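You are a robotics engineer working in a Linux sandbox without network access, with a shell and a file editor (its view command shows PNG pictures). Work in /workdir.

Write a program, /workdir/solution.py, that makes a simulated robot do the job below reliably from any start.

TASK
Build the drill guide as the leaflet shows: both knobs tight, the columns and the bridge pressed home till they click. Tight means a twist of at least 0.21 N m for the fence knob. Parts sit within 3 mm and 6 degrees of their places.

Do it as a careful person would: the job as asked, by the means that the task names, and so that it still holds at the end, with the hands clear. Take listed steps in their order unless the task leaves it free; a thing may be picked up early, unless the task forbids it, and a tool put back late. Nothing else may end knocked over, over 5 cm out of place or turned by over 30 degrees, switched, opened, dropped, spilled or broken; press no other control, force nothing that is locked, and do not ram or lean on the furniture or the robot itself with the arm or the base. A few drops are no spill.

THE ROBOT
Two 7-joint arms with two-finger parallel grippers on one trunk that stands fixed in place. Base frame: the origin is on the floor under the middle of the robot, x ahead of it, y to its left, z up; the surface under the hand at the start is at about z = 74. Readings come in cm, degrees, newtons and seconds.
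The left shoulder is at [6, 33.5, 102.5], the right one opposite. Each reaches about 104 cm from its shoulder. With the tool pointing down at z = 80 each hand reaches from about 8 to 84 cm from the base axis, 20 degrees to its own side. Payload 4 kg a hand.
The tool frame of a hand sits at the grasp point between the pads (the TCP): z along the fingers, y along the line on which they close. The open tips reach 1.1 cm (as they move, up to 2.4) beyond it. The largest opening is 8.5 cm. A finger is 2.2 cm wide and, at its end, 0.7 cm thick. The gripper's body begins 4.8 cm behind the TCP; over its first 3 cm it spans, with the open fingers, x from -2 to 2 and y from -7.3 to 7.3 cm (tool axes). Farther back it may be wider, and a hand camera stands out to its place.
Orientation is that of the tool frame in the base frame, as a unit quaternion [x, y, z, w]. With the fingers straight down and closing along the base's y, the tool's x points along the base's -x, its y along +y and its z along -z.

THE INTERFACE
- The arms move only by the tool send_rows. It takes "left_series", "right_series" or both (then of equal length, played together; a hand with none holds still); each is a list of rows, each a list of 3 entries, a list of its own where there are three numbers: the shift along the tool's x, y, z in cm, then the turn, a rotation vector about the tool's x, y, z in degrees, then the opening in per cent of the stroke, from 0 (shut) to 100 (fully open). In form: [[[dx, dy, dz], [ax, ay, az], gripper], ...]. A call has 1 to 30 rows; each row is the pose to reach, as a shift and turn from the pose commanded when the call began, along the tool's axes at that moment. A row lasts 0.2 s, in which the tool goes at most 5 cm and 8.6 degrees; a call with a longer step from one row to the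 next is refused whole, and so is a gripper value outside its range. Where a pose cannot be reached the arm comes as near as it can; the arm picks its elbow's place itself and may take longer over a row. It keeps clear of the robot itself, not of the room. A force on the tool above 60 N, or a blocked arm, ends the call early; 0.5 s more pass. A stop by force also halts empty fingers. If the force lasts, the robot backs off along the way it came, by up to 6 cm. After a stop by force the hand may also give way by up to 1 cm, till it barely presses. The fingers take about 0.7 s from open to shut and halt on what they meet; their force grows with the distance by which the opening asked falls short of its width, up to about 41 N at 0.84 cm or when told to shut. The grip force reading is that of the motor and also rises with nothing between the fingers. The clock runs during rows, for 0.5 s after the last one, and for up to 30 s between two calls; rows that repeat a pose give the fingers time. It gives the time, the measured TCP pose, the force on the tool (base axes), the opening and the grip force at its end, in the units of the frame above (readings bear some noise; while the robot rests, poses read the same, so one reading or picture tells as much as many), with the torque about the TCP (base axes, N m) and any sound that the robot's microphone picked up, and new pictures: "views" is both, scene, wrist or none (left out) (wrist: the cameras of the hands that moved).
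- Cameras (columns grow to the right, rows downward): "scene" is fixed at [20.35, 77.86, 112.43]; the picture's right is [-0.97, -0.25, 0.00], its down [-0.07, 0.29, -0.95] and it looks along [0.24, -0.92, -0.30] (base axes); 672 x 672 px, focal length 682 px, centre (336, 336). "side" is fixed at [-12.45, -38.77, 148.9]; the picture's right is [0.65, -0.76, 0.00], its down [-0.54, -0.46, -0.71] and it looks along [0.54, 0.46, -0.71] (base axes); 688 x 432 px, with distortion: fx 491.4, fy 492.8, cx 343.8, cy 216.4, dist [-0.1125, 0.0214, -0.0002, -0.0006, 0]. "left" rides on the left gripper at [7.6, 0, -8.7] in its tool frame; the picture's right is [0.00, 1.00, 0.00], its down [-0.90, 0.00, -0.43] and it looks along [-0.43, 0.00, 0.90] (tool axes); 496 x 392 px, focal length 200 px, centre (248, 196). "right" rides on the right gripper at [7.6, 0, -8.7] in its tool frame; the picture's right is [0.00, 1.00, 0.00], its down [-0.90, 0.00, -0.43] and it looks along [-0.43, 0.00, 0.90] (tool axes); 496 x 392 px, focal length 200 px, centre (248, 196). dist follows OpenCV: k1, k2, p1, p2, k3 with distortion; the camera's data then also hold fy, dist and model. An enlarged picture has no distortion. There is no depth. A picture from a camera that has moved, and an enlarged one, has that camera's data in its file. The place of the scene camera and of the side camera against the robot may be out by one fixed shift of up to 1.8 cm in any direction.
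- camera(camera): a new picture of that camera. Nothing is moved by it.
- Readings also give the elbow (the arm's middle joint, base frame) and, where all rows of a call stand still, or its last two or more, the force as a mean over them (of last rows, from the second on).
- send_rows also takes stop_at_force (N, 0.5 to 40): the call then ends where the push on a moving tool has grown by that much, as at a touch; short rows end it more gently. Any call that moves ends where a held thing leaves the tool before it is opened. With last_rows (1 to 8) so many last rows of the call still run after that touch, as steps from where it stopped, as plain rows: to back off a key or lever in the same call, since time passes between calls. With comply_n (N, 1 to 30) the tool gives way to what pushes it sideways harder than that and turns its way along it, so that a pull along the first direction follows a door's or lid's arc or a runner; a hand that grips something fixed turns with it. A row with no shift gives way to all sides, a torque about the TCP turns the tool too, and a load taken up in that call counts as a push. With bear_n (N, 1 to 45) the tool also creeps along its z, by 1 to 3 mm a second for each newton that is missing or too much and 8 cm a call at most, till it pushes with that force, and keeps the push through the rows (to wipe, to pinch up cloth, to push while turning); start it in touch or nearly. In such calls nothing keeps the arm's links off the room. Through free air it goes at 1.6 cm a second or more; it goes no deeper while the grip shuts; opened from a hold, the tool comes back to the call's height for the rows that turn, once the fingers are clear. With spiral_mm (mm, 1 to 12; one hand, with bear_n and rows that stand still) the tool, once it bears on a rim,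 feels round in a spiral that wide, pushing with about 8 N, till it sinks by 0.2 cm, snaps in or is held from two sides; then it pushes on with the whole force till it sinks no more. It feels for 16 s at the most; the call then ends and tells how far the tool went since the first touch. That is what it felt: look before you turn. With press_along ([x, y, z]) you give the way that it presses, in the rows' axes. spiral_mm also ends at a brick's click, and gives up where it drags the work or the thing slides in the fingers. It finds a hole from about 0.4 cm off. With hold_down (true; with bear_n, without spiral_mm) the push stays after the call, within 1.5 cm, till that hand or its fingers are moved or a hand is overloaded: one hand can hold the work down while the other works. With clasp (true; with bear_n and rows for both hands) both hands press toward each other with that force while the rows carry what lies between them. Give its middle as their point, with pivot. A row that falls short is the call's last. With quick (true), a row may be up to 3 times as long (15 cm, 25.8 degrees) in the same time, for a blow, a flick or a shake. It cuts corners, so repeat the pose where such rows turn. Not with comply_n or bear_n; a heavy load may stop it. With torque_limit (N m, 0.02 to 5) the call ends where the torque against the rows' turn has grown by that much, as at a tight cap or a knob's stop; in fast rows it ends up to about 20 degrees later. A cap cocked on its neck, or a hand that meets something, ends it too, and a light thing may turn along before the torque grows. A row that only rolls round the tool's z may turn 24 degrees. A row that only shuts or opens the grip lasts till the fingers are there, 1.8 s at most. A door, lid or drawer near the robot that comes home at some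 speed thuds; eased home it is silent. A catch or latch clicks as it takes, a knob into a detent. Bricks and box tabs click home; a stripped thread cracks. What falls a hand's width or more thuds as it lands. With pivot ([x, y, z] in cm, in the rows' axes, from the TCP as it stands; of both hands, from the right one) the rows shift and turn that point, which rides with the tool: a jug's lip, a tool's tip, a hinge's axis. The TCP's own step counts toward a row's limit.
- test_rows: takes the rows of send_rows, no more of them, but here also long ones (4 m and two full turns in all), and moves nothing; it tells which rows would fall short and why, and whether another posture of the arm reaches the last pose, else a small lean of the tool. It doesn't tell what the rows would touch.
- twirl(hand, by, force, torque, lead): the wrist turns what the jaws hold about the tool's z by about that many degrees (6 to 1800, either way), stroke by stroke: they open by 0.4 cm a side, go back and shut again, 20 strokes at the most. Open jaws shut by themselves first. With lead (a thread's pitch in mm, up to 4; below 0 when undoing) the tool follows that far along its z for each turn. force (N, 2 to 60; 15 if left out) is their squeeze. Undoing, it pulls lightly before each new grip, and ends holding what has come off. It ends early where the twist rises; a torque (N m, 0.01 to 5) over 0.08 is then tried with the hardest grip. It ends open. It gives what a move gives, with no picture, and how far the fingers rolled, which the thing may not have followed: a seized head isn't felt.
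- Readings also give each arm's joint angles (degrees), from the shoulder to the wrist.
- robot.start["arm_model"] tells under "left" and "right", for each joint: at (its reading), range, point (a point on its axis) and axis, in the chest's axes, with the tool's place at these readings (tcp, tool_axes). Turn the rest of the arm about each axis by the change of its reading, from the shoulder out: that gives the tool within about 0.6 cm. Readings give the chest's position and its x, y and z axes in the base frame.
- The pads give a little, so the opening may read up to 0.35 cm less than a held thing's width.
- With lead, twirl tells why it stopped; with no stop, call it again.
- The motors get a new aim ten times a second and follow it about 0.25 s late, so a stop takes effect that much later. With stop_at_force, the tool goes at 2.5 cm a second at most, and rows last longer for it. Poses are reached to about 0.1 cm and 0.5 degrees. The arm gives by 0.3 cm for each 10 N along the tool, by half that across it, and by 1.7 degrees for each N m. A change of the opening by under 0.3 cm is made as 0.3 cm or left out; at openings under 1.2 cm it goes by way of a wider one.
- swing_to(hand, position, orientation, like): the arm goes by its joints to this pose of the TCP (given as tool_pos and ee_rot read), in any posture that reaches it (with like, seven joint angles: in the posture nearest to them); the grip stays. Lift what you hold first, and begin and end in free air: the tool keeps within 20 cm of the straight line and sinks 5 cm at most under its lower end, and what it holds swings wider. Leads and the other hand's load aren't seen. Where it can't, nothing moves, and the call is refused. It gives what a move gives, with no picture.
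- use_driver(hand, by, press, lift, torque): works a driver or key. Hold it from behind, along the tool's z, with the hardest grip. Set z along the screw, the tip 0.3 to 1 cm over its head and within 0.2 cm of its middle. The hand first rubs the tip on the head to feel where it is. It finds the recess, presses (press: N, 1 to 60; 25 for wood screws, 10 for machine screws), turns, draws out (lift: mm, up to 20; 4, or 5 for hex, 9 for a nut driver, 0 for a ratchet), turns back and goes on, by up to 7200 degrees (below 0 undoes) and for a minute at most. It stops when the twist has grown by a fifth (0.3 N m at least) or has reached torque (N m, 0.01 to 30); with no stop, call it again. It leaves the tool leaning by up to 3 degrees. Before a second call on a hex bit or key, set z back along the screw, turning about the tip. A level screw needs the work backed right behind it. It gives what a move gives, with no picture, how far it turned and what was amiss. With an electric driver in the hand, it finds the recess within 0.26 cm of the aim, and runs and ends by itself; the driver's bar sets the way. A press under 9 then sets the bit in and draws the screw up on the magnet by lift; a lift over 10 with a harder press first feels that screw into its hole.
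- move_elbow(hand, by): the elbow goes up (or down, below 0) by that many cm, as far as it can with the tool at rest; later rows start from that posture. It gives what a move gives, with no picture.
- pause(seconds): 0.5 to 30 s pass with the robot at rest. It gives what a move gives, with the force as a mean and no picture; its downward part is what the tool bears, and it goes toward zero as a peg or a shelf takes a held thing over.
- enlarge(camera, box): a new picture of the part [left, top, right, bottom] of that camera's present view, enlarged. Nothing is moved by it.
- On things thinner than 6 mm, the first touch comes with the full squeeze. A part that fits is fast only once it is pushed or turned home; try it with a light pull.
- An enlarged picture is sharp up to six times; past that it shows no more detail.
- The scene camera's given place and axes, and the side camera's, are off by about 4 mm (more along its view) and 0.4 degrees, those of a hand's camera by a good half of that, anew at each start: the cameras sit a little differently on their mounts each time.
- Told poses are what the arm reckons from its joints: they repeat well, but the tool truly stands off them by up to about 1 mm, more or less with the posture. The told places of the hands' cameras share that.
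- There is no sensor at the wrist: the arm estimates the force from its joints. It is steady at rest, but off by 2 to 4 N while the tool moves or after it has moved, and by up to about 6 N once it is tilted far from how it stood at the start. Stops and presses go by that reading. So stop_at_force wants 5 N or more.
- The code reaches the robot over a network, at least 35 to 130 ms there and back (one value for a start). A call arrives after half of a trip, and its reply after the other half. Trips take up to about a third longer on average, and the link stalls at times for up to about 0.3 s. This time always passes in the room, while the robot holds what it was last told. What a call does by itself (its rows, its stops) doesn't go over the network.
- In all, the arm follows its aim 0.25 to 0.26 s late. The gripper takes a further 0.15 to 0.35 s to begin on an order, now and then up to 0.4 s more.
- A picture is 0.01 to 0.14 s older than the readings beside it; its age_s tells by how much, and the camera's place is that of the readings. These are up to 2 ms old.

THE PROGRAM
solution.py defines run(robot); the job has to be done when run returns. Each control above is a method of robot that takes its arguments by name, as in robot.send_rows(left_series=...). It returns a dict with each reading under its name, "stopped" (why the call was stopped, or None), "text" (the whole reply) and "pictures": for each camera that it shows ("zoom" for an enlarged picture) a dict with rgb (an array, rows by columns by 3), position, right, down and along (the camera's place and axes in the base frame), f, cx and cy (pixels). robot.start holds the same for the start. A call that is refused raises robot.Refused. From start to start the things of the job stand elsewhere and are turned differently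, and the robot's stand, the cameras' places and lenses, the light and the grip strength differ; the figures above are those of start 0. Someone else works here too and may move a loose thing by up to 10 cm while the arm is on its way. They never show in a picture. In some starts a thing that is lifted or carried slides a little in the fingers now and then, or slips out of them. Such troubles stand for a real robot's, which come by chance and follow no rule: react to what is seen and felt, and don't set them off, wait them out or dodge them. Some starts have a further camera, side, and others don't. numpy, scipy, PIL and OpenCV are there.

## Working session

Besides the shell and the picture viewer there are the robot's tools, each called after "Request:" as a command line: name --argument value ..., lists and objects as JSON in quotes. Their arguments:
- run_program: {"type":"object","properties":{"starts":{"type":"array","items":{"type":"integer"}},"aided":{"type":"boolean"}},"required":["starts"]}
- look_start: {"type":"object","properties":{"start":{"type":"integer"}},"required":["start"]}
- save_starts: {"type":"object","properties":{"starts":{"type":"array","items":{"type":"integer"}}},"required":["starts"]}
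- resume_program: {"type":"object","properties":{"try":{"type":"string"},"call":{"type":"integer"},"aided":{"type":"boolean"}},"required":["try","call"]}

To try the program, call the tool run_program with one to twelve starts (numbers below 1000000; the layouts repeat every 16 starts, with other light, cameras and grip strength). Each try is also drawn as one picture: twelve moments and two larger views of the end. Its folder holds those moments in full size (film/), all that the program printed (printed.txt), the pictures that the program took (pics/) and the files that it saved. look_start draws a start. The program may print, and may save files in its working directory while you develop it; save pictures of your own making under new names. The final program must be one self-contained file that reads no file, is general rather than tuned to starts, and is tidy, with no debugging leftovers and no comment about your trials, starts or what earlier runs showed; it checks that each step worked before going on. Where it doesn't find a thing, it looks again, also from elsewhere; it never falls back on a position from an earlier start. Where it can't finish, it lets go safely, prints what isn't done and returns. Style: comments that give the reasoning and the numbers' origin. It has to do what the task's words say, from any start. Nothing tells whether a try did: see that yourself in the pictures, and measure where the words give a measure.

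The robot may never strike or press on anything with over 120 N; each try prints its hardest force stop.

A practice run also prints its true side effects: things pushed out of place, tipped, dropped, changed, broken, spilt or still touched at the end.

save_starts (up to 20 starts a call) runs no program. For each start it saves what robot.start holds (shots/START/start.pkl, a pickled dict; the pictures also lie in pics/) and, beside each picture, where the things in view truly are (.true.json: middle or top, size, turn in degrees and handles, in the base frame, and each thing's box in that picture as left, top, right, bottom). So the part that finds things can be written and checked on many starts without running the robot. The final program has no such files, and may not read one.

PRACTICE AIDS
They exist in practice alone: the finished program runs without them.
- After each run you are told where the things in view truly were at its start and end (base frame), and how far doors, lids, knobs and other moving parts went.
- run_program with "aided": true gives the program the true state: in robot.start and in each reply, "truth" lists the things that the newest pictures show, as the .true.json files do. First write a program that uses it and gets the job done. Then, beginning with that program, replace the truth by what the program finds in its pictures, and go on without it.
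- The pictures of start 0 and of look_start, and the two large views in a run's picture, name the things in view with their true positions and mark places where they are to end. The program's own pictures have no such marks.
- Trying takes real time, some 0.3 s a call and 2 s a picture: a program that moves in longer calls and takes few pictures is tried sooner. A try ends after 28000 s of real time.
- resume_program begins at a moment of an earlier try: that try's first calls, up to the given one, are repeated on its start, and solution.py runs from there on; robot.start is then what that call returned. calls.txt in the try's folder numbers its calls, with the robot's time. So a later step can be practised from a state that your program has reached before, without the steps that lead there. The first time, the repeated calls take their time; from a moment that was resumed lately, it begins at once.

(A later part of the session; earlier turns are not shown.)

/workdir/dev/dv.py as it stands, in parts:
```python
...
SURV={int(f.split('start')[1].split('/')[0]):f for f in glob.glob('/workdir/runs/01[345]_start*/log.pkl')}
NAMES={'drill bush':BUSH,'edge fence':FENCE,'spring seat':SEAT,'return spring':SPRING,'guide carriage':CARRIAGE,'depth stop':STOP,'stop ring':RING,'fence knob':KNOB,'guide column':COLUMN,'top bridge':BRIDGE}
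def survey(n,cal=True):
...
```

```bash
cd /workdir; cat dev/c_fit.py; cat dev/d_find.py
```

```text
# ---------------------------------------------------------------------------
# Pictures, and fitting a shape's edges to them
# ---------------------------------------------------------------------------

class Lens:
    """What is learnt about a camera: the correction to its told pose, and its colour gains."""

    def __init__(self):
        self.mount, self.gains = np.eye(4), np.ones(3, np.float32)


class View:
    """A picture with its camera. `screens` are the (shape, pose) of the own fingers and their load."""

    def __init__(self, picture, lens, screens=()):
        self.rgb, self.lens, self.screens = np.asarray(picture["rgb"]), lens, list(screens)
        u, _, vt = np.linalg.svd(np.stack([picture["right"], picture["down"], picture["along"]], 1))
        self.told = pose(picture["position"], u @ vt)
        self.f, self.middle = picture["f"], np.array([picture["cx"], picture["cy"]]) - 0.5
        self.colours = {}
        # The root evens out contrast between black and bright parts.
        self.tone = cv2.GaussianBlur(np.sqrt(self.rgb.astype(np.float32) + 8), (0, 0), 0.9)

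    @property
    def frame(self):
        return self.told @ self.lens.mount

    @property
    def eye(self):
        return self.frame[:3, 3]

    def project(self, points):
        frame = self.frame
        q = (points - frame[:3, 3]) @ frame[:3, :3]
        return self.middle + self.f * q[..., :2] / np.maximum(q[..., 2:], 0.5)

    def inside(self, pixels, margin=3):
        return ((pixels > margin) & (pixels < np.array(self.rgb.shape[1::-1]) - 1 - margin)).all(-1)

    def scale(self, point):
        """Pixels per cm at a point."""
        return self.f / max((point - self.eye) @ self.frame[:3, 2], 0.5)

    def shows(self, points, others=()):
        """Which points are in the picture and hidden neither by the fingers nor by the other bodies."""
        keep = self.inside(self.project(points))
        for shape, T in self.screens + list(others):
            back = inv(T)
            keep[keep] = ~shape.hides(apply(back, points[keep]), apply(back, self.eye), 0.08, 0.25)
        return keep


def sample(image, pixels):
    """The image at pixels (..., n, 2), interpolated."""
    flat = pixels.reshape(-1, pixels.shape[-2], 2).astype(np.float32)
    parts = [cv2.remap(image, flat[i:i + 30000], None, cv2.INTER_LINEAR, borderMode=cv2.BORDER_REPLICATE)
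             for i in range(0, len(flat), 30000)]
    return np.concatenate(parts).reshape(pixels.shape[:-1] + image.shape[2:])


class Edges:
    """The edges of a shape at pose T that a view should show, and the contrast found across each."""

    def __init__(self, shape, T, view, others=None):
        points, ways = shape.edges(apply(inv(T), view.eye))
        world = apply(T, points)
        keep = view.inside(view.project(world)) if others is None else view.shows(world, others)
        self.view, self.points, self.ways = view, points[keep], ways[keep]

    def scan(self, T, reach):
        """Looks `reach` cm to either side of each edge."""
        view, world = self.view, apply(T, self.points)
        self.pixels = view.project(world)
        along = unit(view.project(world + 0.02 * self.ways @ T[:3, :3].T) - self.pixels)
        self.normals = np.stack([-along[:, 1], along[:, 0]], -1)
        self.span = max(reach * view.scale(world.mean(0)), 2.0)
        self.step = max(0.6, self.span / 14)
        count = int(self.span / self.step)
        offsets = np.arange(-count - 2, count + 3) * self.step
        line = self.pixels[:, None] + offsets[:, None] * self.normals[:, None]
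        # Averaging along the edge quiets the grain and edges that cross it.
        tones = sum(sample(view.tone, line + k * along[:, None]) for k in (-2.0, 0.0, 2.0)) / 3
        slope = norm(tones[:, 2:] - tones[:, :-2]) / min(2 * self.step, 2.4)
        a, b, c = slope[:, :-2], slope[:, 1:-1], slope[:, 2:]
        self.peaks = offsets[2:-2] + self.step * np.clip(0.5 * (a - c) / np.minimum(a - 2 * b + c, -1e-6), -0.5, 0.5)
        self.strength = np.where((b >= a) & (b > c) & (b > 0.07), b / (b + 0.35), 0)

    def match(self, T, reach):
        """Takes for each edge the strongest contrast near it."""
        self.scan(T, reach)
        rows, best = np.arange(len(self.points)), (self.strength * np.exp(-(self.peaks / self.span) ** 2)).argmax(1)
        self.found = self.pixels + self.peaks[rows, best, None] * self.normals
        self.weight = self.strength[rows, best]

    def pulls(self, T):
        """The edges' points, their cm per pixel, and the way in which each moves across itself in the picture."""
        world, frame = apply(T, self.points), self.view.frame
        q = (world - frame[:3, 3]) @ frame[:3, :3]
        pull = np.column_stack([self.normals, -(self.normals * q[:, :2]).sum(1) / q[:, 2]]) @ frame[:3, :3].T
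        return world, q[:, 2] / self.view.f, pull

    def misses(self, T, pivot, reach):
        """How far (cm) each match is off, its weight, and its rate under a shift and a turn about the pivot."""
        world, grain, pull = self.pulls(T)
        miss = ((self.found - self.view.project(world)) * self.normals).sum(1) * grain
        close = np.maximum(0.035, 0.8 * grain)
        self.borne = self.weight * np.exp(-0.5 * (miss / close) ** 2)
        # Neighbouring points err together, so each counts as good to 1 mm only.
        weight = self.weight / (1 + (miss / np.maximum(0.4 * reach, close)) ** 2) ** 2 / 0.1 ** 2
        return miss, weight, rates(world, pull, pivot)

    def votes(self, T, pivot, steps, reach, tolerance):
        """For each of many small steps of the pose, the contrast on which the edges then lie."""
        self.scan(T, reach)
        world, grain, pull = self.pulls(T)
        count = self.peaks.shape[1]
        apart = (np.arange(count) - np.arange(count)[:, None]) * self.step * grain.mean()
        spread = (self.strength[:, None] * np.exp(-0.5 * (apart / max(tolerance, grain.mean())) ** 2)).max(-1)
        at = np.rint(rates(world, pull, pivot) @ steps.T / (grain[:, None] * self.step)).astype(int) + count // 2
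        return np.take_along_axis(np.pad(spread, ((0, 0), (1, 1))), np.clip(at + 1, 0, count + 1), 1).sum(0)


def rates(points, pulls, pivot):
    return np.hstack([pulls, np.radians(np.cross(points - pivot, pulls))])


def nudged(T, step, pivot):
    """T turned about the pivot by step[3:] and moved by step[:3]."""
    R = rot(step[3:])
    return pose(pivot + step[:3] + R @ (T[:3, 3] - pivot), R @ T[:3, :3])


def edges_in(shape, T, views, others=None):
    return [e for e in (Edges(shape, T, view, others) for view in views) if len(e.points) > 5]


SCATTER = np.vstack([np.zeros(6), np.random.default_rng(0).uniform(-1, 1, (600, 6))])


def settle(shape, T, views, slack, others=None, axes=np.eye(3)):
    """The pose within the slack whose edges find most contrast, and how much. It keeps a fit off wrong edges."""
    points = shape.skin()[0]
    edges = edges_in(shape, T, views, others)
    if not edges:
        return T, 0.0
    for share in (1.0, 0.45):
        steps = (SCATTER * np.array(slack) * share) @ np.kron(np.eye(2), axes.T)
        pivot = apply(T, points.mean(0))
        reach = share * (max(slack[:3]) + np.radians(max(slack[3:])) * norm(np.ptp(points, axis=0)) / 2) + 0.1
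        votes = sum(e.votes(T, pivot, steps, reach, reach / 7) for e in edges) / sum(len(e.points) for e in edges)
        best = (votes * (1 - 0.03 * norm(SCATTER))).argmax()
        T = nudged(T, steps[best], pivot)
    return T, votes[best]


def fit_pose(shape, T, views, slack, others=(), axes=np.eye(3), reaches=(0.25, 0.15, 0.1, 0.07), prior=None):
    """Moves T till the shape's edges lie on those in the views.

    slack: how far T (or the prior) may be out, in cm along and degrees about the three `axes`.
    Gives the pose and the share of the edges that the pictures bear out.
    """
    centre = shape.skin()[0].mean(0)
    prior = T if prior is None else prior
    basis = np.kron(np.eye(2), axes)
    stiffness = basis @ np.diag(1 / np.maximum(slack, 1e-3) ** 2) @ basis.T
    for round_, reach in enumerate(reaches):
        if round_ % 2 == 0:
            edges = edges_in(shape, T, views, others)
        if not edges:
            return prior, 0.0
        for e in edges:
            e.match(T, reach)
        for _ in range(3):
            pivot, H = apply(T, centre), stiffness.copy()
            g = stiffness @ np.append(apply(prior, centre) - pivot, rotvec(prior[:3, :3] @ T[:3, :3].T))
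            for e in edges:
                miss, weight, J = e.misses(T, pivot, reach)
                H += J.T @ (J * weight[:, None])
                g += J.T @ (weight * miss)
            T = nudged(T, np.linalg.solve(H, g), pivot)
    return T, float(np.concatenate([e.borne for e in edges]).mean())


def calibrate(views, T, height_slack):
    """Finds the base's pose together with the cameras' true seats, from views of it from several sides."""
    height = T[2, 3]
    lenses = list(dict.fromkeys(view.lens for view in views))
    # The base lies level; a hand camera sits some 3 mm and 0.3 degrees off its told place.
    stiffness = 1 / np.array([9, 9, height_slack, 0.01, 0.01, 9] + [0.3] * 6 * len(lenses)) ** 2
    for reach in (0.7, 0.5, 0.35, 0.25, 0.15, 0.1, 0.07):
        edges = edges_in(BASE.shape, T, views, ())
        for e in edges:
            e.match(T, reach)
        for _ in range(3):
            off = [(T[2, 3] - height) * UP, rotvec(T[:3, :3]) * [1, 1, 0]]
            off += [v for lens in lenses for v in (lens.mount[:3, 3], rotvec(lens.mount[:3, :3]))]
            H, g = np.diag(stiffness), -stiffness * np.concatenate(off)
            for e in edges:
                miss, weight, on_base = e.misses(T, T[:3, 3], reach)
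                J, first = np.zeros((len(miss), len(g))), 6 + 6 * lenses.index(e.view.lens)
                world, _, pull = e.pulls(T)
                J[:, :6] = on_base
                J[:, first:first + 6] = -rates(world, pull, e.view.eye) @ np.kron(np.eye(2), e.view.frame[:3, :3])
                H += J.T @ (J * weight[:, None])
                g += J.T @ (weight * miss)
            step = np.linalg.solve(H, g).reshape(-1, 6)
            T = nudged(T, step[0], T[:3, 3])
            for lens, change in zip(lenses, step[1:]):
                lens.mount = lens.mount @ pose(change[:3], rot(change[3:]))
    return T, float(np.concatenate([e.borne for e in edges]).mean())


# ---------------------------------------------------------------------------
# Maps of the bench, and finding things on it
# ---------------------------------------------------------------------------

class Grid:
    """Square cells over a piece of the bench; maps on it are indexed [y, x]."""

    def __init__(self, low, high, step):
        self.low, self.step = np.array(low[:2], float), step
        self.size = tuple(int(n) + 1 for n in (np.array(high[:2]) - self.low) / step)

    def points(self):
        x, y = np.meshgrid(*(self.low[k] + self.step * np.arange(self.size[k]) for k in (0, 1)))
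        return np.stack([x, y, 0 * x], -1)

    def cells(self, points):
        """Indices into a flattened map."""
        x, y = (np.clip((points[..., k] - self.low[k]) / self.step + 0.5, 0, self.size[k] - 1).astype(np.int32)
                for k in (0, 1))
        return y * self.size[0] + x

    def heights(self, bodies, floor):
        """The floor raised to the top of the bodies; each prism counts as flat-topped and solid below."""
        out = np.broadcast_to(floor, self.size[::-1]).astype(np.float32)
        for shape, T in bodies:
            for corners in shape.corners():
                points = apply(T, corners)
                outline = cv2.convexHull(np.rint(16 * (points[:, :2] - self.low) / self.step).astype(np.int32))
                mask = cv2.fillConvexPoly(np.zeros(out.shape, np.uint8), outline, 1, shift=4) > 0
                out[mask] = np.maximum(out[mask], points[:, 2].max())
        return out


def disc_kernel(radius):
    return cv2.getStructuringElement(cv2.MORPH_ELLIPSE, (2 * int(round(radius)) + 1,) * 2)


BOARD_RGB = np.array([140, 118, 91], np.float32)  # the board's brown under middling light


def ramp(value, zero, one):
    return np.clip((value - zero) / (one - zero), 0, 1)


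def colour_map(view, colour):
    """How much each pixel looks like a colour, 0 to 1.

    Brightness and hue are logarithms taken against the board's brown, so the light and the camera drop
    out. The bounds lie between what the parts and what their backgrounds (board, grey table, wood) read.
    """
    rgb = np.log(cv2.GaussianBlur(view.rgb.astype(np.float32), (0, 0), 0.7) * view.lens.gains / BOARD_RGB + 0.05)
    light, red, blue = rgb[..., 1], rgb[..., 0] - rgb[..., 1], rgb[..., 2] - rgb[..., 1]
    if colour == "teal":
        return ramp(red, -0.24, -0.36) * ramp(blue, 0.55, 0.4)
    if colour == "blue":
        return ramp(blue, 0.42, 0.58)
    if colour == "red":
        return ramp(red + 0.6 * np.minimum(blue, 0), 0.17, 0.35)
    if colour == "brass":
        return ramp(-blue - 1.2 * np.maximum(red, 0), 0.15, 0.45)
    if colour == "board":
        return ramp(np.hypot(red, blue), 0.17, 0.1) * ramp(abs(light + 0.2), 0.8, 0.5)
    # Grey lies at red -0.135, blue 0.2.
    grey = ramp(0.2 * blue - 0.135 * red, 0.015, 0.04) * ramp(red, -0.36, -0.26) * ramp(blue, 0.55, 0.4)
    if colour == "black":  # the camera's lamp turns black tops grey
        return np.maximum(ramp(light, -0.8, -1.2), grey * ramp(light, 0.28, 0.0))
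    if colour == "white":
        return grey * ramp(light, 0.36, 0.56)
    rough = cv2.GaussianBlur(abs(light - cv2.GaussianBlur(light, (0, 0), 2)), (0, 0), 3)
    if colour == "coil":
        return cv2.GaussianBlur(grey, (0, 0), 2) * ramp(rough, 0.03, 0.1)
    return ramp(rough, 0.005, 0.04)  # steel mirrors its surroundings and shows only as streaks


def overlay(views, colour, grid, levels):
    """How much the views agree that each cell on each level has the colour."""
    total = np.zeros((len(levels),) + grid.size[::-1] + (2,), np.float32)
    for view in views:
        free = np.full(view.rgb.shape[:2], 1, np.float32)
        for shape, T in view.screens:
            for corners in shape.corners():
                cv2.fillConvexPoly(free, cv2.convexHull(view.project(apply(T, corners)).astype(np.int32)), 0)
        blur = 0.3 * grid.step * view.f / max(view.eye[2] - levels[0], 5)
        layers = cv2.GaussianBlur(np.dstack([colour_map(view, colour) * free, free]), (0, 0), max(blur, 0.5))
        K = np.array([[view.f, 0, view.middle[0]], [0, view.f, view.middle[1]], [0, 0, 1]]) @ inv(view.frame)[:3]
        for i, z in enumerate(levels):
            H = K @ [[grid.step, 0, grid.low[0]], [0, grid.step, grid.low[1]], [0, 0, z], [0, 0, 1]]
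            ahead = (grid.points()[..., :2] - grid.low) / grid.step @ H[2, :2] + H[2, 2] > 1
            total[i] += cv2.warpPerspective(layers, H, grid.size, flags=cv2.INTER_LINEAR | cv2.WARP_INVERSE_MAP) \
                * ahead[..., None]
    return total[..., 0] / (total[..., 1] + 0.2)


def largest_patch(mask, grid):
    """The points of the largest connected patch of a map."""
    labels, count = ndimage.label(mask)
    if not count:
        return np.zeros((0, 2), np.float32)
    return grid.points()[labels == np.bincount(labels[mask]).argmax()][:, :2].astype(np.float32)


def attitudes(kind):
    """The turns in which a part may lie, so close together that its ends are at most 0.4 cm from one of them."""
    step = min(30.0, np.degrees(0.8 / kind.radius))
    rests = list(kind.rests)
    if kind.round and kind.radius < 2.5:  # short round parts also lean on the board's edge
        rests += [rot([0, tilt, 0]) for tilt in ((40, 65) if kind.reversible else (35, 65, 115, 145))]
    turns = []
    for R in rests:
        span = 360 * (np.hypot(R[0, 2], R[1, 2]) if kind.round else 1)
        turns += [rot_z(yaw) @ R for yaw in np.linspace(0, 360, int(span / step) + 1, endpoint=False)]
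    return turns


def spread(points, count):
    return points[np.random.default_rng(0).permutation(len(points))[:count]]


def guesses(kind, views, grid, grounds, count):
    """Poses in which the part, lying on a ground, would fill a patch of its colour. Best first."""
    ground_grid, grounds = grounds
    floor, rise = grounds[0].min(), 0.6
    volume = overlay(views, kind.colour, grid, floor + rise * np.arange(int((kind.height + 5) / rise)))
    layer = volume[0].size

    def coloured(points):
        level = np.clip((points[..., 2] - floor) / rise + 0.5, 0, len(volume) - 1).astype(np.int32)
        return volume.ravel()[level * layer + grid.cells(points)].mean(-1)

    skin, normals, painted = kind.shape.skin()
    hint = cv2.dilate(volume.max(0), disc_kernel(min(kind.radius / 2, 2) / grid.step))
    spots, found = grid.points()[hint > 0.4], []
    for R in attitudes(kind) if len(spots) else ():
        points, facing = (skin - kind.middle) @ R.T, normals @ R[2]
        inner = spread(points[painted & (facing > -0.3)], 24)
        # Just outside the outline the colour should be gone; this tells a part from a wide patch.
        outer = points + 0.8 * unit((normals @ R.T) * [1, 1, 0])
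        outer = spread(outer[painted & (abs(facing) < 0.8) & (kind.shape.distance(outer @ R + kind.middle, False) > 0.6)], 24)
        under = spread(points[facing < -0.3], 30)
        rested = None
        for ground in grounds:
            z = (ground.ravel()[ground_grid.cells(spots[:, None] + under)] - under[:, 2]).max(1)
            z = np.maximum(z, floor - points[:, 2].min())
            fresh = np.ones(len(z), bool) if rested is None else z > rested + 0.3
            rested, at = z, (spots + np.outer(z, UP))[fresh]
            merit = coloured(at[:, None] + inner) - 0.7 * coloured(at[:, None] + outer)
            for _ in range(6):
                if not len(at) or merit.max() < 0.12:
                    break
                best = merit.argmax()
                found.append((merit[best], pose(at[best] - R @ kind.middle, R)))
                merit[norm(at - at[best]) < min(kind.radius, 2.5)] = -1
    # The best few turns at each of the best places.
    poses = []
    for _, T in sorted(found, key=lambda f: -f[0]):
        rivals = [P for P in poses if norm(apply(P, kind.middle) - apply(T, kind.middle)) < 2]
        tilt = [P for P in rivals if abs(tilt_of(P) - tilt_of(T)) < 10]
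        if len(poses) < count and len(tilt) < (2 if kind.round else 3):
            poses.append(T)
    return poses


def likeness(kind, T, views, others):
    """The share of the part's painted surface that shows its colour."""
    points, normals, painted = kind.shape.skin()
    points, normals = apply(T, points[painted]), normals[painted] @ T[:3, :3].T
    shares = []
    for view in views:
        facing = spread(points[(unit(view.eye - points) * normals).sum(1) > 0.5], 60)
        facing = facing[view.shows(facing, others)]
        if len(facing):
            if (kind.colour, id(view.lens.gains)) not in view.colours:
                view.colours[kind.colour, id(view.lens.gains)] = colour_map(view, kind.colour)
            shares += list(sample(view.colours[kind.colour, id(view.lens.gains)], view.project(facing)[None])[0])
    return np.mean(shares) if shares else 0.0
```

```bash
cd /workdir; cat dev/e_arm.py; cat dev/p_survey.py; cat dev/dv.py
```

```text
# ---------------------------------------------------------------------------
# The arms
# ---------------------------------------------------------------------------

DOWN = np.diag([-1.0, 1.0, -1.0])  # the tool pointing down and closing along y
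# The hand camera in the tool's frame, as the robot's description gives it (columns: right, down, along).
CAMERA = pose([7.6, 0, -8.7], np.array([[0, 1, 0], [-0.902, 0, -0.4314], [-0.4314, 0, 0.902]]).T)
FOCAL, PICTURE = 200.0, np.array([496, 392])
STROKE = 8.5
UPPER_ARM, FOREARM, WRIST = 42.1, 31.45, 30.95  # from the joints' points in robot.start["arm_model"]


class Trouble(Exception):
    """A step did not go as planned; the text says what was seen or felt."""


def aimed(lean, spin):
    """The tool's rotation when it is spun about its axis and then leant (a level rotation vector)."""
    return rot(lean) @ rot_z(spin) @ DOWN


def lean_and_spin(R):
    leant = rot_between(-UP, R[:, 2])
    return rotvec(leant), yaw_of(leant.T @ R @ DOWN)


def leg(a, b, winding=0, step=3.5, turn=8.0):
    """Poses after a up to b, a row apart, with `winding` extra turns about the tool's axis."""
    (lean_a, spin_a), (lean_b, spin_b) = lean_and_spin(a[:3, :3]), lean_and_spin(b[:3, :3])
    spin = wrap(spin_b - spin_a) + 360 * winding
    shift = b[:3, 3] - a[:3, 3]
    count = int(max(norm(shift) / step, np.hypot(spin, norm(lean_b - lean_a)) / turn)) + 1
    while True:
        part = np.arange(count + 1)[:, None] / count
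        turns = aimed(lean_a + part * (lean_b - lean_a), spin_a + part[:, 0] * spin)
        if norm(rotvec(np.swapaxes(turns[:-1], 1, 2) @ turns[1:])).max() <= turn:
            return list(pose(a[:3, 3] + part * shift, turns)[1:])
        count += 1


class Hand:
    """One arm with its gripper and camera. `rig.reading` holds the robot's latest reply."""

    def __init__(self, rig, name):
        self.rig, self.name, self.side = rig, name, 1 if name == "left" else -1
        model = rig.reading["arm_model"][name]
        self.shoulder = np.add(rig.reading["chest position"], np.array(model["point"][1]) @ rig.reading["chest axes"])
        self.aim = self.pose()  # the pose last commanded, from which the next rows count
        self.opening = STROKE
        self.mount = np.eye(4)

    def read(self, what):
        return np.array(self.rig.reading[f"{self.name}_{what}"], float)

    def pose(self):
        return pose(self.read("tool_pos"), Rotation.from_quat(self.read("ee_rot")).as_matrix())

    def width(self):
        return float(self.read("gripper_width"))

    # -- what the arm can reach

    def elbow_circle(self, tools):
        """The wrist, and the centre and two radii (up, outward) of the circle on which the elbow lies."""
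        wrist = tools[..., :3, 3] - WRIST * tools[..., :3, 2]
        reach, way = norm(wrist - self.shoulder)[..., None], unit(wrist - self.shoulder)
        along = (UPPER_ARM ** 2 - FOREARM ** 2 + reach ** 2) / (2 * reach)
        radius = np.sqrt(np.maximum(UPPER_ARM ** 2 - along ** 2, 1e-3))
        return (wrist, self.shoulder + along * way,
                radius * unit(UP - way * way[..., 2:]), radius * unit(np.cross(UP, way)) * self.side)

    def swivel(self):
        """How far the elbow now stands outward from its highest place."""
        _, centre, up, out = self.elbow_circle(self.pose())
        arm = self.read("elbow") - centre
        return np.degrees(np.arctan2(arm @ out, arm @ up))

    def joints(self, tools, swivel):
        """Joints 4 to 7 (elbow and wrist), the ones that come to their ends over a table."""
        wrist, centre, up, out = self.elbow_circle(tools)
        elbow = centre + up * np.cos(np.radians(swivel)) + out * np.sin(np.radians(swivel))
        upper, fore, z = unit(elbow - self.shoulder), unit(wrist - elbow), tools[..., :3, 2]
        hinge, knuckle = unit(np.cross(upper, fore)), unit(np.cross(fore, z))
        return (angle_about(upper, fore, hinge), angle_about(hinge, knuckle, fore) * self.side,
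                angle_about(fore, z, knuckle), angle_about(knuckle, -tools[..., :3, 1], z) * self.side)

    def leeway(self, tools):
        """Degrees to spare at the tightest joint. The arm picks its own elbow, so two places are tried."""
        spare = np.inf
        for swivel in (5, 30):
            j4, j5, j6, j7 = self.joints(tools, swivel)
            # The ends are 145, 175, 117 and 175; a stretched elbow or wrist is singular.
            spare = np.minimum.reduce([spare + 0 * j4, 140 - j4, j4 - 18, 160 - abs(j5), 113 - j6, j6 - 12, 160 - abs(j7)])
        return spare

    def turning_leg(self, a, b):
        """A leg from a to b that winds the way which keeps the last joint off its ends."""
        def roll(path):
            j7 = self.joints(np.array([self.pose(), a] + path), self.swivel())[3]
            j7[0] = self.read("joint angles")[6]
            return np.abs(np.unwrap(j7, period=360)[2:][-3:]).max()
        return min((leg(a, b, winding) for winding in (0, -1, 1)), key=roll)

    # -- moving

    def play(self, poses, openings=None, **options):
        """Sends poses as rows. Tells whether they all ran."""
        openings = [self.opening] * len(poses) if openings is None else openings
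        for first in range(0, len(poses), 30):
            steps = inv(self.aim) @ np.array(poses[first:first + 30])
            rows = [[T[:3, 3].tolist(), rotvec(T[:3, :3]).tolist(), float(np.clip(100 * w / STROKE, 0, 100))]
                    for T, w in zip(steps, openings[first:])]
            reply = self.rig.call("send_rows", **{f"{self.name}_series": rows}, **options)
            self.aim, self.opening = poses[first + len(rows) - 1], openings[first + len(rows) - 1]
            cut = bool(reply["stopped"]) or "out of reach" in reply["text"]
            if cut or "bear_n" in options:
                self.aim = self.pose()
            if cut:
                return False
        return True

    def fly(self, poses, opening=None):
        """Plays poses through free air and makes sure that the tool got there."""
        self.opening = self.opening if opening is None else opening
        if not self.play(poses + poses[-1:]):
            raise Trouble(f"the {self.name} hand stopped on its way ({self.rig.reading['stopped'] or 'out of reach'})")
        # After a press the robot's own aim differs from ours; in free air the tool's pose shows it.
        if not near(self.pose(), self.aim, 0.25, 1.2):
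            self.aim = self.pose()
            self.play(leg(self.aim, poses[-1]) + poses[-1:])

    def jaws(self, opening):
        self.play([self.aim], [opening])

    # -- looking

    def view(self, picture):
        return View(picture, self.mount, [(fingers(self.width()), self.pose())], self)

    def snap(self, box):
        return self.view(self.rig.call("enlarge", camera=self.name, box=[int(v) for v in box])["pictures"]["zoom"])

    def look(self, points):
        """A picture enlarged on the given points."""
        q = apply(inv(self.pose() @ CAMERA @ self.mount), points)
        pixels = np.clip(PICTURE / 2 + FOCAL * q[:, :2] / np.maximum(q[:, 2:], 1), 0, PICTURE)
        low, high = pixels.min(0), pixels.max(0)
        size = PICTURE * np.clip(((high - low) / PICTURE).max(), 1 / 6, 1)  # no more detail past six times
        corner = np.clip((low + high - size) / 2, 0, PICTURE - size)
        return self.snap(np.append(corner, corner + size))


def viewpoint(eye, target, spin):
    """The tool's pose that has the camera at `eye` and the target in the part clear of the fingers."""
    R = aimed(rotvec(rot_between(-UP, unit(target - eye))), spin)
    return pose(eye - R @ CAMERA[:3, 3], R)
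import pickle,time
def near(a,b,cm,deg): return norm(a[:3,3]-b[:3,3])<cm and norm(rotvec(a[:3,:3].T@b[:3,:3]))<deg
def fingers(w): return None
def View(picture,mount,screens,hand): 
    r=hand.rig; r.log.append(dict(pic=picture,hand=hand.name,tool=hand.pose(),w=hand.width(),tag=r.tag)); return None
class Rig:
    def __init__(s,robot): s.robot=robot; s.reading=dict(robot.start); s.log=[]; s.truth={}; s.note(robot.start); s.tag=''
    def note(s,r):
        for t in r.get('truth') or []: s.truth[(t['name'],tuple(np.round(t.get('centre',[0]))))]=t
    def call(s,name,**k):
        r=getattr(s.robot,name)(**k); s.note(r); s.reading.update(r)
        extra=[l for l in r['text'].split('\n') if not l.startswith(('left_','right_','clock','chest'))]
        if name=='send_rows':
            h='left' if 'left_series' in k else 'right'
            'out of reach' in r['text'] and print('%.1f'%r['clock'],h,[int(a) for a in r[h+'_joint angles']],r[h+'_tool_pos'],*extra)
        return r
def run(robot):
    t0=time.time()
    rig=Rig(robot); H={n:Hand(rig,n) for n in('left','right')}
    B=min((np.array(t['centre']) for t in rig.truth.values() if t['name']=='guide column'),key=lambda c:c[1])-[9,18.5,0]; B[2]=75.2
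    for n in H: rig.tag='start'; H[n].view(robot.start['pictures'][n])
    def go(h,T):
        0 and print('   leeway',h.leeway(T),'swivel',h.swivel(),np.round(h.joints(T,h.swivel())))
        try: h.fly(h.turning_leg(h.aim,T))
        except Trouble as e: print(e)
    def park(h): go(h,pose([36,h.side*42,104],aimed([0,0,0],h.side*110)))
    a,b=sorted(H.values(),key=lambda h:abs(h.pose()[1,3]-B[1]))
    park(b)
    for h in(a,b):
        s=h.side
        for eye,aim,spin in [((-15,14*s,33),(-2,17*s,0),90),((12,10*s,31),(8,14*s,0),180),((-3,30*s,33),(0,16*s,0),265)]:
            T=viewpoint(B+eye,B+aim,spin*s)
            eye=B+eye
            while h.leeway(T)<0 and eye[0]>15: eye=eye-[2,0,0]; T=viewpoint(eye,B+aim,spin*s)
            go(h,T); rig.tag='survey'
            h.snap([0,0,256,232]); h.snap([240,0,496,232])
            rig.tag='base'; h.look(B+np.array([[x,y,z] for x in(-7,7) for y in(-9.5,9.5) for z in (0,3)]))
        for eye,spin in [((3,3*s,21),220),((-7,-3*s,20),50)]:
            go(h,viewpoint(B+eye,B+[0,0,1],spin*s)); rig.tag='close'
            h.look(B+np.array([[x,y,z] for x in(-7,7) for y in(-9.5,9.5) for z in (0,3)]))
        if h is a:
            h.fly(leg(h.aim,shifted(h.aim,[0,0,10]))); park(h)
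    pickle.dump(dict(log=rig.log,truth=list(rig.truth.values()),start={k:v for k,v in robot.start.items()}),open('log.pkl','wb'))
    print('T',t0,time.time()); open('done.txt','w').write(str(time.time()))
import pickle,sys,json,glob,time,os
for _f in ('a_geom','b_parts','c_fit','d_find','e_arm','f_plan','g_job'):
    if os.path.exists(f'/workdir/dev/{_f}.py'): exec(compile(open(f'/workdir/dev/{_f}.py').read(),f'/workdir/dev/{_f}.py','exec'))
from meas import load,save,plane
np.set_printoptions(precision=2,suppress=True,linewidth=170)
def draw(view,items,scale=1,gamma=.75):
    im=cv2.resize((255*(view.rgb/255.)**gamma).astype(np.uint8),None,fx=scale,fy=scale,interpolation=cv2.INTER_CUBIC)
    for shape,T,*col in items:
        p=Edges(shape,T,view).points
        for q in (view.project(apply(T,p))+.5)*scale-.5: cv2.circle(im,(int(q[0]*8),int(q[1]*8)),6,col[0] if col else (255,0,255),-1,cv2.LINE_AA,3)
    return im
def crop(view,items,centre,size,out=300):
    s=out/(size*view.scale(centre)); c=view.project(centre)
    M=np.array([[s,0,out/2-s*c[0]],[0,s,out/2-s*c[1]]])
    im=cv2.warpAffine((255*(view.rgb/255.)**.75).astype(np.uint8),M,(out,out),flags=cv2.INTER_CUBIC)
    for shape,T,*col in items:
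        p=Edges(shape,T,view).points
        for q in view.project(apply(T,p))*s+M[:,2]: cv2.circle(im,(int(q[0]*8),int(q[1]*8)),6,col[0] if col else (255,0,255),-1,cv2.LINE_AA,3)
    return im
def pic_of(v): return dict(position=v.eye,right=v.frame[:3,0],down=v.frame[:3,1],along=v.frame[:3,2],f=v.f,cx=v.middle[0]+.5,cy=v.middle[1]+.5,rgb=v.rgb)
SURV={int(f.split('start')[1].split('/')[0]):f for f in glob.glob('/workdir/runs/01[345]_start*/log.pkl')}
NAMES={'drill bush':BUSH,'edge fence':FENCE,'spring seat':SEAT,'return spring':SPRING,'guide carriage':CARRIAGE,'depth stop':STOP,'stop ring':RING,'fence knob':KNOB,'guide column':COLUMN,'top bridge':BRIDGE}
def survey(n,cal=True):
    d=pickle.load(open(SURV[n],'rb')); lens={h:Lens() for h in('left','right')}
    V={}
    for l in d['log']: V.setdefault(l['tag'],[]).append(View(l['pic'],lens[l['hand']]))
    B=min((np.array(t['centre']) for t in d['truth'] if t['name']=='guide column'),key=lambda c:c[1])-[9,18.5,0]; B[2]=75.2
    T=pose(B); f=f'/workdir/dev/cache/cal{n}.pkl'
    if cal:
        if not os.path.exists(f):
            T,s=calibrate(V['base']+V['close'],pose(B+[.3,-.3,0],rot_z(1.)),.003); pickle.dump((T,s,{h:lens[h].mount for h in lens}),open(f,'wb'))
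        T,s,M=pickle.load(open(f,'rb'))
        for h in M: lens[h].mount=M[h]
        d['support']=s
    g=np.array([(x,y,0) for x in np.arange(-19,13,1.) for y in np.arange(-28,29,1.)])+B
    for l in lens.values():
        l.gains=(BOARD_RGB/np.median(np.vstack([sample(v.rgb,v.project(g)[v.inside(v.project(g))][None])[0] for v in V['survey'] if v.lens is l]),0)).astype(np.float32)
    d['B']=B; d['lens']=lens
    return d,V,T
```

View /workdir/start0/pics/000_scene.png

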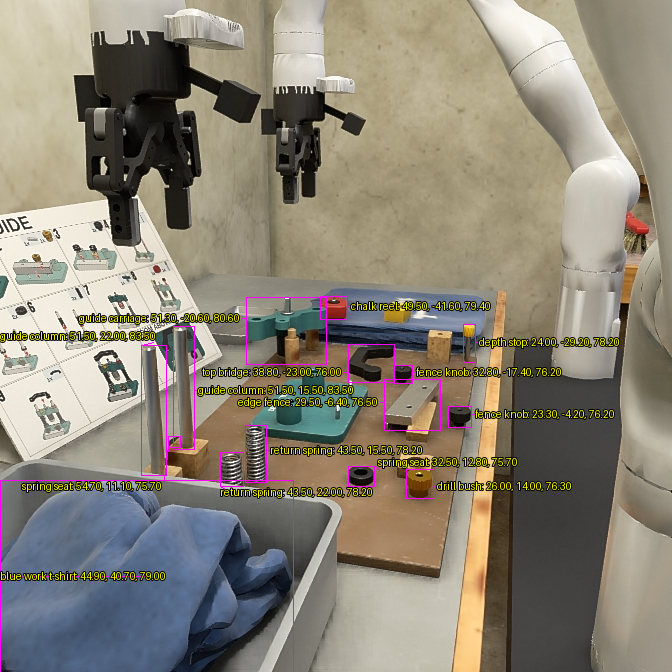

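View /workdir/leaflet.png

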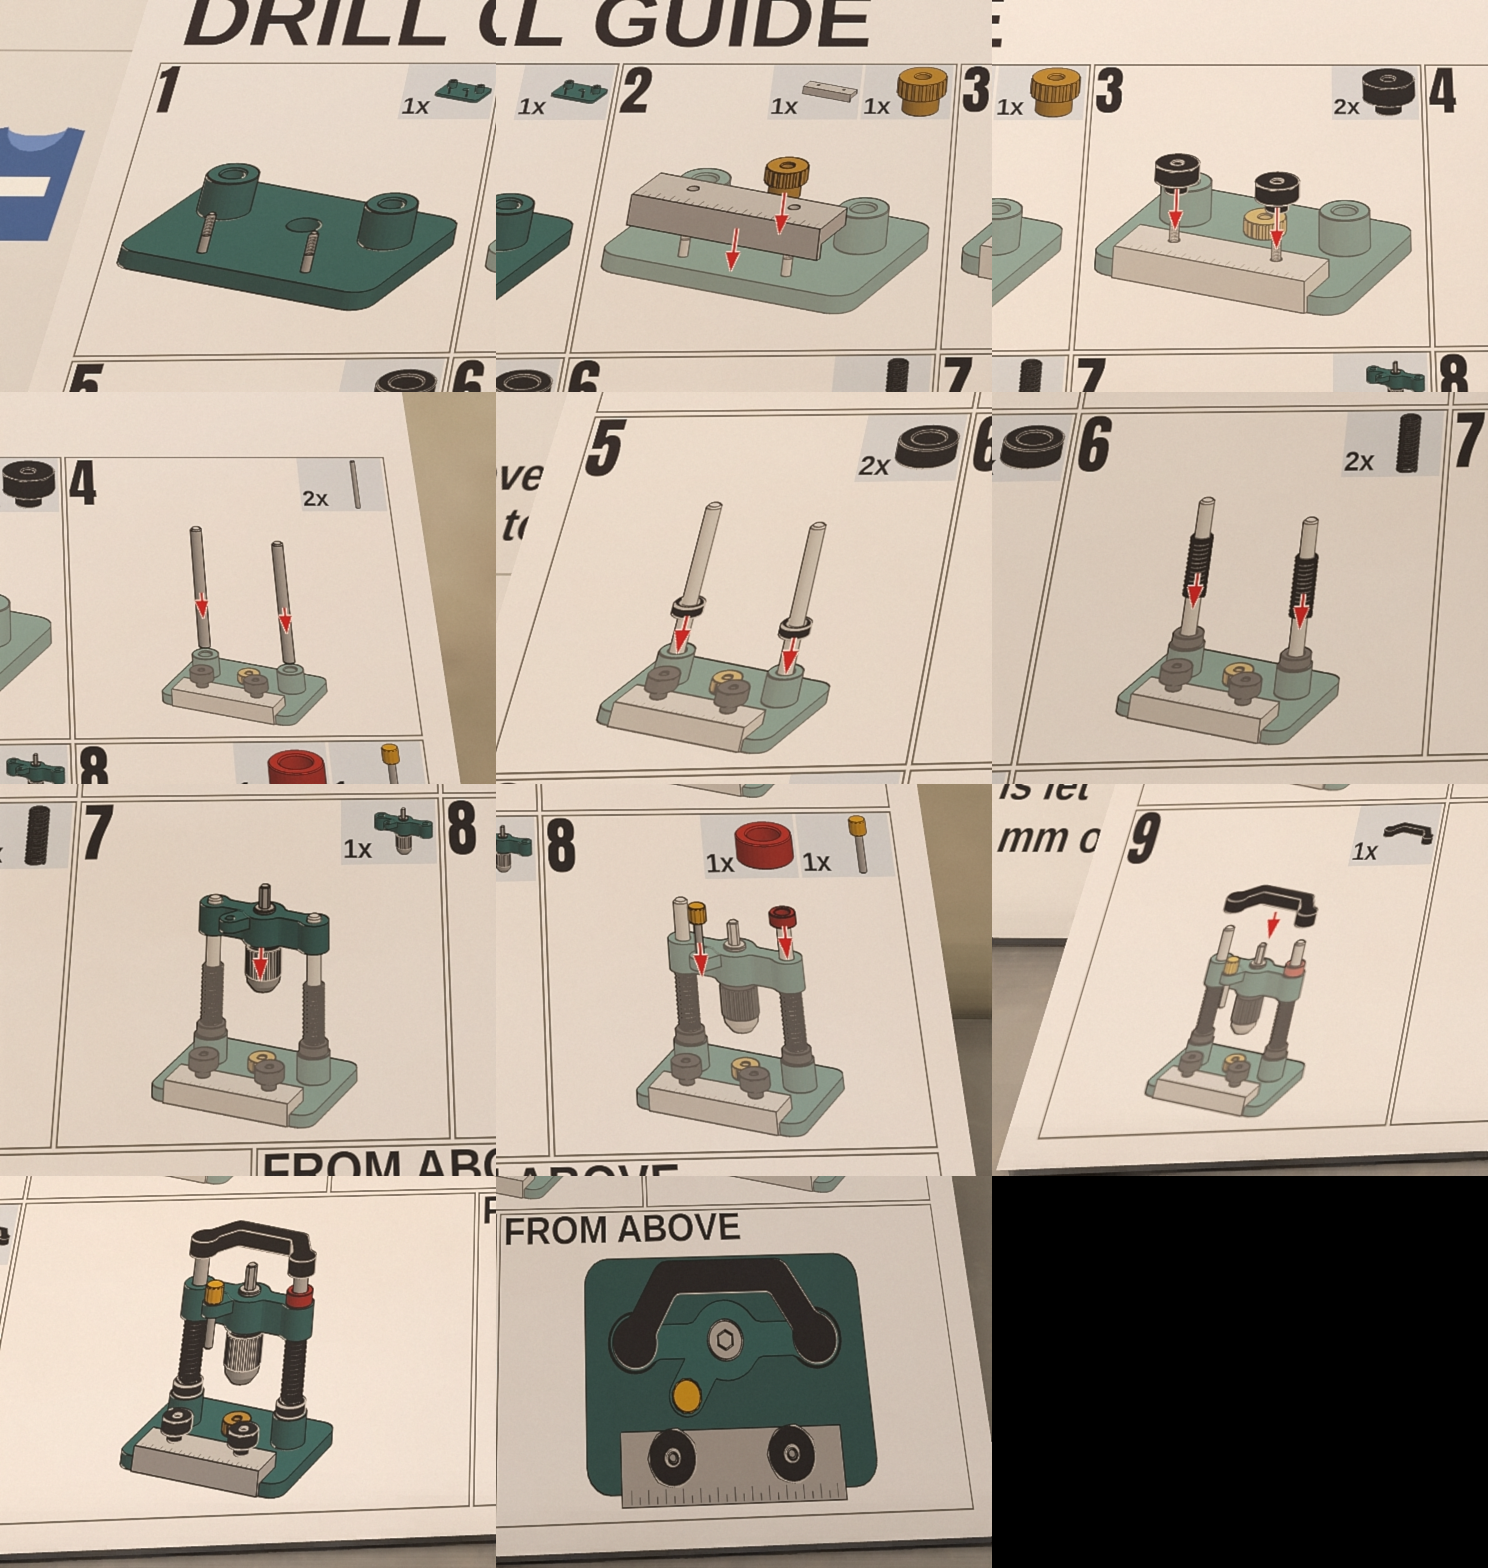

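```bash
cd /workdir; cat dev/t2.py dev/t3.py dev/meas.py dev/mont.py show_truth.py; ls shots | head -30; ls runs; tail -c 5000 runs/015_start16/printed.txt
```

```text
from dv import *
# colour statistics, balanced on the board
S={}
for n in sorted(SURV):
    d,V,T=survey(n)
    for lens in d['lens'].values():
        g=np.array([(x,y,0) for x in np.arange(-19,13,1.) for y in np.arange(-28,29,1.)])+d['B']
        px=np.vstack([sample(v.rgb,v.project(g)[v.inside(v.project(g))][None])[0] for v in V['survey'] if v.lens is lens]).astype(float)
        lens.board=np.median(px,0)
    print(n,*[l.board for l in d['lens'].values()])
    def add(name,P,N=None):
        for v in V['survey']:
            k=v.inside(v.project(P))
            if N is not None: k&=((v.eye-P)*N).sum(1)/norm(v.eye-P)>.3
            if k.sum()>3: S.setdefault(name,[]).append(sample(v.rgb,v.project(P[k])[None])[0]/v.lens.board)
    add('board',g)
    add('table',np.array([(x,y,-1.2) for x in np.arange(15,21,1.) for y in np.arange(-28,29,2.)])+d['B'])
    p,nn,_=FIXTURES.skin(); add('wood',p+d['B'],nn)
    p,nn,pt=BASE.shape.skin(); add('base',apply(T,p[pt]),nn[pt])
    for t in d['truth']:
        k=NAMES.get(t['name'])
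        if k and t['tilt']==0 and (k.round or k is FENCE):
            p,nn,pt=k.shape.skin(); R=rot_z(t['yaw']+90); X=pose(np.array(t['centre'])-[0,0,k.height/2],R)
            top=pt&(nn[:,2]>.5); side=pt&(abs(nn[:,2])<.5)
            if k not in(SPRING,): add(k.name+' top',apply(X,p[top]),nn[top]@R.T)
            add(k.name+' side',apply(X,p[side]-.1*nn[side]),nn[side]@R.T)
for k,v in S.items():
    c=np.vstack(v)+.03; q=lambda a:np.percentile(a,[5,25,50,75,95])
    print('%-16s'%k,'L',q(np.log(c[:,1])),'r/g',q(np.log(c[:,0]/c[:,1])),'b/g',q(np.log(c[:,2]/c[:,1])))
from dv import *
ims=[]
for n in map(int,sys.argv[1:]):
    d,V,T=survey(n); B=d['B']; G=Grid(B+[-28,-50,0],B+[40,58,0],.3)
    o=lambda c,z:overlay(V['survey'],c,G,[75.2+z])[0]
    for cs in ([('white',-1.2),('board',0),('blue',1)],[('black',1),('teal',1),('coil',4)],[('red',.5),('brass',1.5),('steel',.7)]):
        ims.append((np.dstack([o(*c) for c in cs])*255).astype(np.uint8).transpose(1,0,2)[::-1,::-1])
save('../m1.png',ims,3)
import pickle,numpy as np,cv2
def load(run): return pickle.load(open(f'/workdir/runs/{run}/log.pkl','rb'))
def ray(c,u,v):
    d=c['along']+c['right']*(u-c['cx'])/c['f']+c['down']*(v-c['cy'])/c['f']; return c['position'],d/np.linalg.norm(d)
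def onz(c,u,v,z):
    o,d=ray(c,u,v); return o+d*(z-o[2])/d[2]
def tri(obs):
    A=np.zeros((3,3));b=np.zeros(3)
    for c,u,v in obs:
        o,d=ray(c,u,v);M=np.eye(3)-np.outer(d,d);A+=M;b+=M@o
    return np.linalg.solve(A,b)
def proj(c,X):
    d=np.asarray(X,float)-c['position']; z=d@c['along']
    return np.stack([c['cx']+c['f']*(d@c['right'])/z, c['cy']+c['f']*(d@c['down'])/z],-1)
def plane(c,O,ex,ey,w,h,s=40,grid=True):
    "picture on the plane through O, w x h cm, s px/cm; ex to the right, ey up"
    O,ex,ey=map(lambda a:np.array(a,float),(O,ex,ey))
    a,b=np.meshgrid((np.arange(int(w*s))-int(w*s)/2)/s,-(np.arange(int(h*s))-int(h*s)/2)/s)
    uv=proj(c,O+a[...,None]*ex+b[...,None]*ey).astype(np.float32)-0.5
    im=cv2.remap(c['rgb'],uv[...,0],uv[...,1],cv2.INTER_CUBIC)
    im=(255*(im/255.)**.7).astype(np.uint8)
    if grid:
        g=im.copy()
        for i in range(-int(w/2),int(w/2)+1):
            x=int(i*s+int(w*s)/2); cv2.line(g,(x,0),(x,im.shape[0]),(0,255,255) if i else (255,0,255),1); cv2.putText(im,str(i),(x+2,12),0,.4,(255,0,0),1);cv2.putText(g,str(i),(x+2,12),0,.4,(255,0,0),1)
        for i in range(-int(h/2),int(h/2)+1):
            y=int(-i*s+int(h*s)/2); cv2.line(g,(0,y),(im.shape[1],y),(0,255,255) if i else (255,0,255),1); cv2.putText(im,str(i),(2,y-2),0,.4,(255,0,0),1);cv2.putText(g,str(i),(2,y-2),0,.4,(255,0,0),1)
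        im=cv2.addWeighted(im,.6,g,.4,0)
    return im
def save(name,ims,cols=2):
    H=max(i.shape[0] for i in ims);W=max(i.shape[1] for i in ims)
    out=np.zeros((H*((len(ims)+cols-1)//cols),W*cols,3),np.uint8)
    for k,i in enumerate(ims): out[(k//cols)*H:(k//cols)*H+i.shape[0],(k%cols)*W:(k%cols)*W+i.shape[1]]=i
    cv2.imwrite(name,out[...,::-1])
import sys,glob
from PIL import Image,ImageDraw
def mont(fs,out,cols=4,size=(496,392)):
    n=len(fs); W=Image.new('RGB',(size[0]*cols,size[1]*((n+cols-1)//cols)))
    for i,f in enumerate(fs):
        im=Image.open(f).convert('RGB').resize(size) ; ImageDraw.Draw(im).text((3,3),f.split('/')[-1],fill=(255,0,255))
        W.paste(im,((i%cols)*size[0],(i//cols)*size[1]))
    W.save(out)
if __name__=='__main__':
    mont(sys.argv[3:],sys.argv[1],int(sys.argv[2]))
import json,glob,sys,pickle
for s in map(int,sys.argv[1:]):
    seen={}
    for f in sorted(glob.glob(f'shots/{s}/pics/*.true.json')):
        for t in json.load(open(f))['things']:
            seen[(t['name'],tuple(t.get('centre',[])))]=t
    d=pickle.load(open(f'shots/{s}/start.pkl','rb'))
    print('START',s,d['left_tool_pos'],d['right_tool_pos'],list(d['pictures']))
    for k in sorted(seen):
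        t=seen[k]; print('  ',t['name'],t.get('centre'),t.get('size'),t.get('yaw'),t.get('tilt'),t.get('foot_top_z'),{a:b for a,b in t.items() if a not in('name','centre','size','yaw','tilt','foot_top_z','box','corners','own_corners')})
0
1
10
11
12
13
14
15
2
3
4
5
6
7
8
9
002_start13
003_start13
004_start13
005_start13
006_start13
007_start13
008_start13
009_start13
010_start13
011_start13
012_start13
013_start19
013_start21
013_start25
014_start16
014_start17
014_start18
014_start19
014_start20
014_start21
014_start23
014_start24
015_start22
015_start26
015_start27
015_start28
015_start30
015_start31tail: cannot open 'runs/015_start16/printed.txt' for reading: No such file or directory
```

```bash
cd /workdir/dev; cat > t4.py <<'EOF'
from dv import *
for n in sorted(SURV):
    d,V,T=survey(n); B=d['B']
    print(n,'B',B)
    seen=[]
    for t in d['truth']:
        if t['name'] in NAMES and t['name']!='guide column':
            print('    %-15s'%t['name'],np.array(t['centre'])-B,t['yaw']+90,t['tilt'], list(t) if n==16 and t['name']=='edge fence' else '') if (t['tilt']>0 or n==16) else 0
    if n==16:
        print([t for t in d['truth'] if t['name'] in('edge fence','top bridge','guide carriage')])
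        print(set(t['name'] for t in d['truth']))
EOF
python t4.py
```

```text
16 B [42.5 -3.  75.2]
    drill bush      [-16.5  17.    1.1] 36.0 0 
    edge fence      [-13.   -3.4   1.3] 171.0 4 ['name', 'centre', 'size', 'yaw', 'tilt', 'foot_top_z']
    spring seat     [12.2 14.1  0.5] 247.0 0 
    return spring   [ 1. 25.  3.] 0.0 0 
    spring seat     [-10.   15.8   0.5] -71.0 0 
    return spring   [ 1.  18.5  3. ] 0.0 0 
    guide carriage  [  8.8 -17.6   5.4] -42.0 0 
    depth stop      [-18.5 -26.2   3. ] 14.0 0 
    stop ring       [-1.2 29.8  0.1] -17.0 41 
    fence knob      [ -9.7 -14.4   1. ] 103.0 0 
    fence knob      [-19.2  -1.2   1. ] 136.0 0 
    top bridge      [ -3.7 -20.    0.8] 0.0 0 
[{'name': 'edge fence', 'centre': [29.5, -6.4, 76.5], 'size': [13.0, 3.6, 2.2], 'yaw': 81.0, 'tilt': 4, 'foot_top_z': [75.2, 77.8]}, {'name': 'guide carriage', 'centre': [51.3, -20.6, 80.6], 'size': [14.0, 5.9, 10.8], 'yaw': -132.0, 'tilt': 0, 'foot_top_z': [75.2, 86.0]}, {'name': 'top bridge', 'centre': [38.8, -23.0, 76.0], 'size': [13.7, 5.6, 1.6], 'yaw': -90.0, 'tilt': 0, 'foot_top_z': [75.2, 76.8]}]
{'guide parts board', 'depth stop', 'return spring', 'edge fence', 'spring seat', 'fence knob', 'blue work t-shirt', 'guide base', 'stop ring', 'guide column', 'drill bush', 'chalk reel', 'grey laundry tub', 'top bridge', 'guide carriage', 'earplug box'}
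17 B [47.5  2.  75.2]
    spring seat     [-16.6  29.6   0.1] 243.0 46 
18 B [42.5 -3.  75.2]
    spring seat     [14.   7.7  0. ] 266.0 32 
19 B [47.5 -3.  75.2]
    spring seat     [13.5  4.3  0.2] 39.0 46 
    guide carriage  [ 24.9 -14.2   0.7] 192.0 75 
20 B [52.5  7.  75.2]
    drill bush      [-12.3   4.9   1.1] -38.0 3 
    edge fence      [-18.3   0.7   0.6] 181.0 18 
21 B [47.5 -3.  75.2]
    drill bush      [ 6.9 31.4  0.1] 90.0 90 
22 B [42.5  2.  75.2]
    drill bush      [-13.2   9.9   1.2] 165.0 6 
    edge fence      [-13.3  -0.8   1.3] 179.0 6 
23 B [47.5 -8.  75.2]
    drill bush      [10.2 30.7  0. ] 258.0 73 
    edge fence      [-12.3  10.6   1.3] 181.0 5 
24 B [52.5 -3.  75.2]
    spring seat     [14.3 10.1  0.1] 0.0 90 
    stop ring       [13.8 17.3  0.1] 66.0 42 
25 B [52.5 -3.  75.2]
    drill bush      [-16.7  34.1  -0.1] -2.0 180 
    fence knob      [14.6  9.5  0.2] 10.0 90 
26 B [42.5  7.  75.2]
27 B [ 52.5 -13.   75.2]
28 B [52.5 -3.  75.2]
    drill bush      [18.3  1.4 -0.1] -19.0 180 
30 B [47.5  7.  75.2]
31 B [52.5 -8.  75.2]
    guide carriage  [22.5 -6.7  0.7] 175.0 75 
    stop ring       [-2.2 30.3 -0.6] -53.0 180 
```

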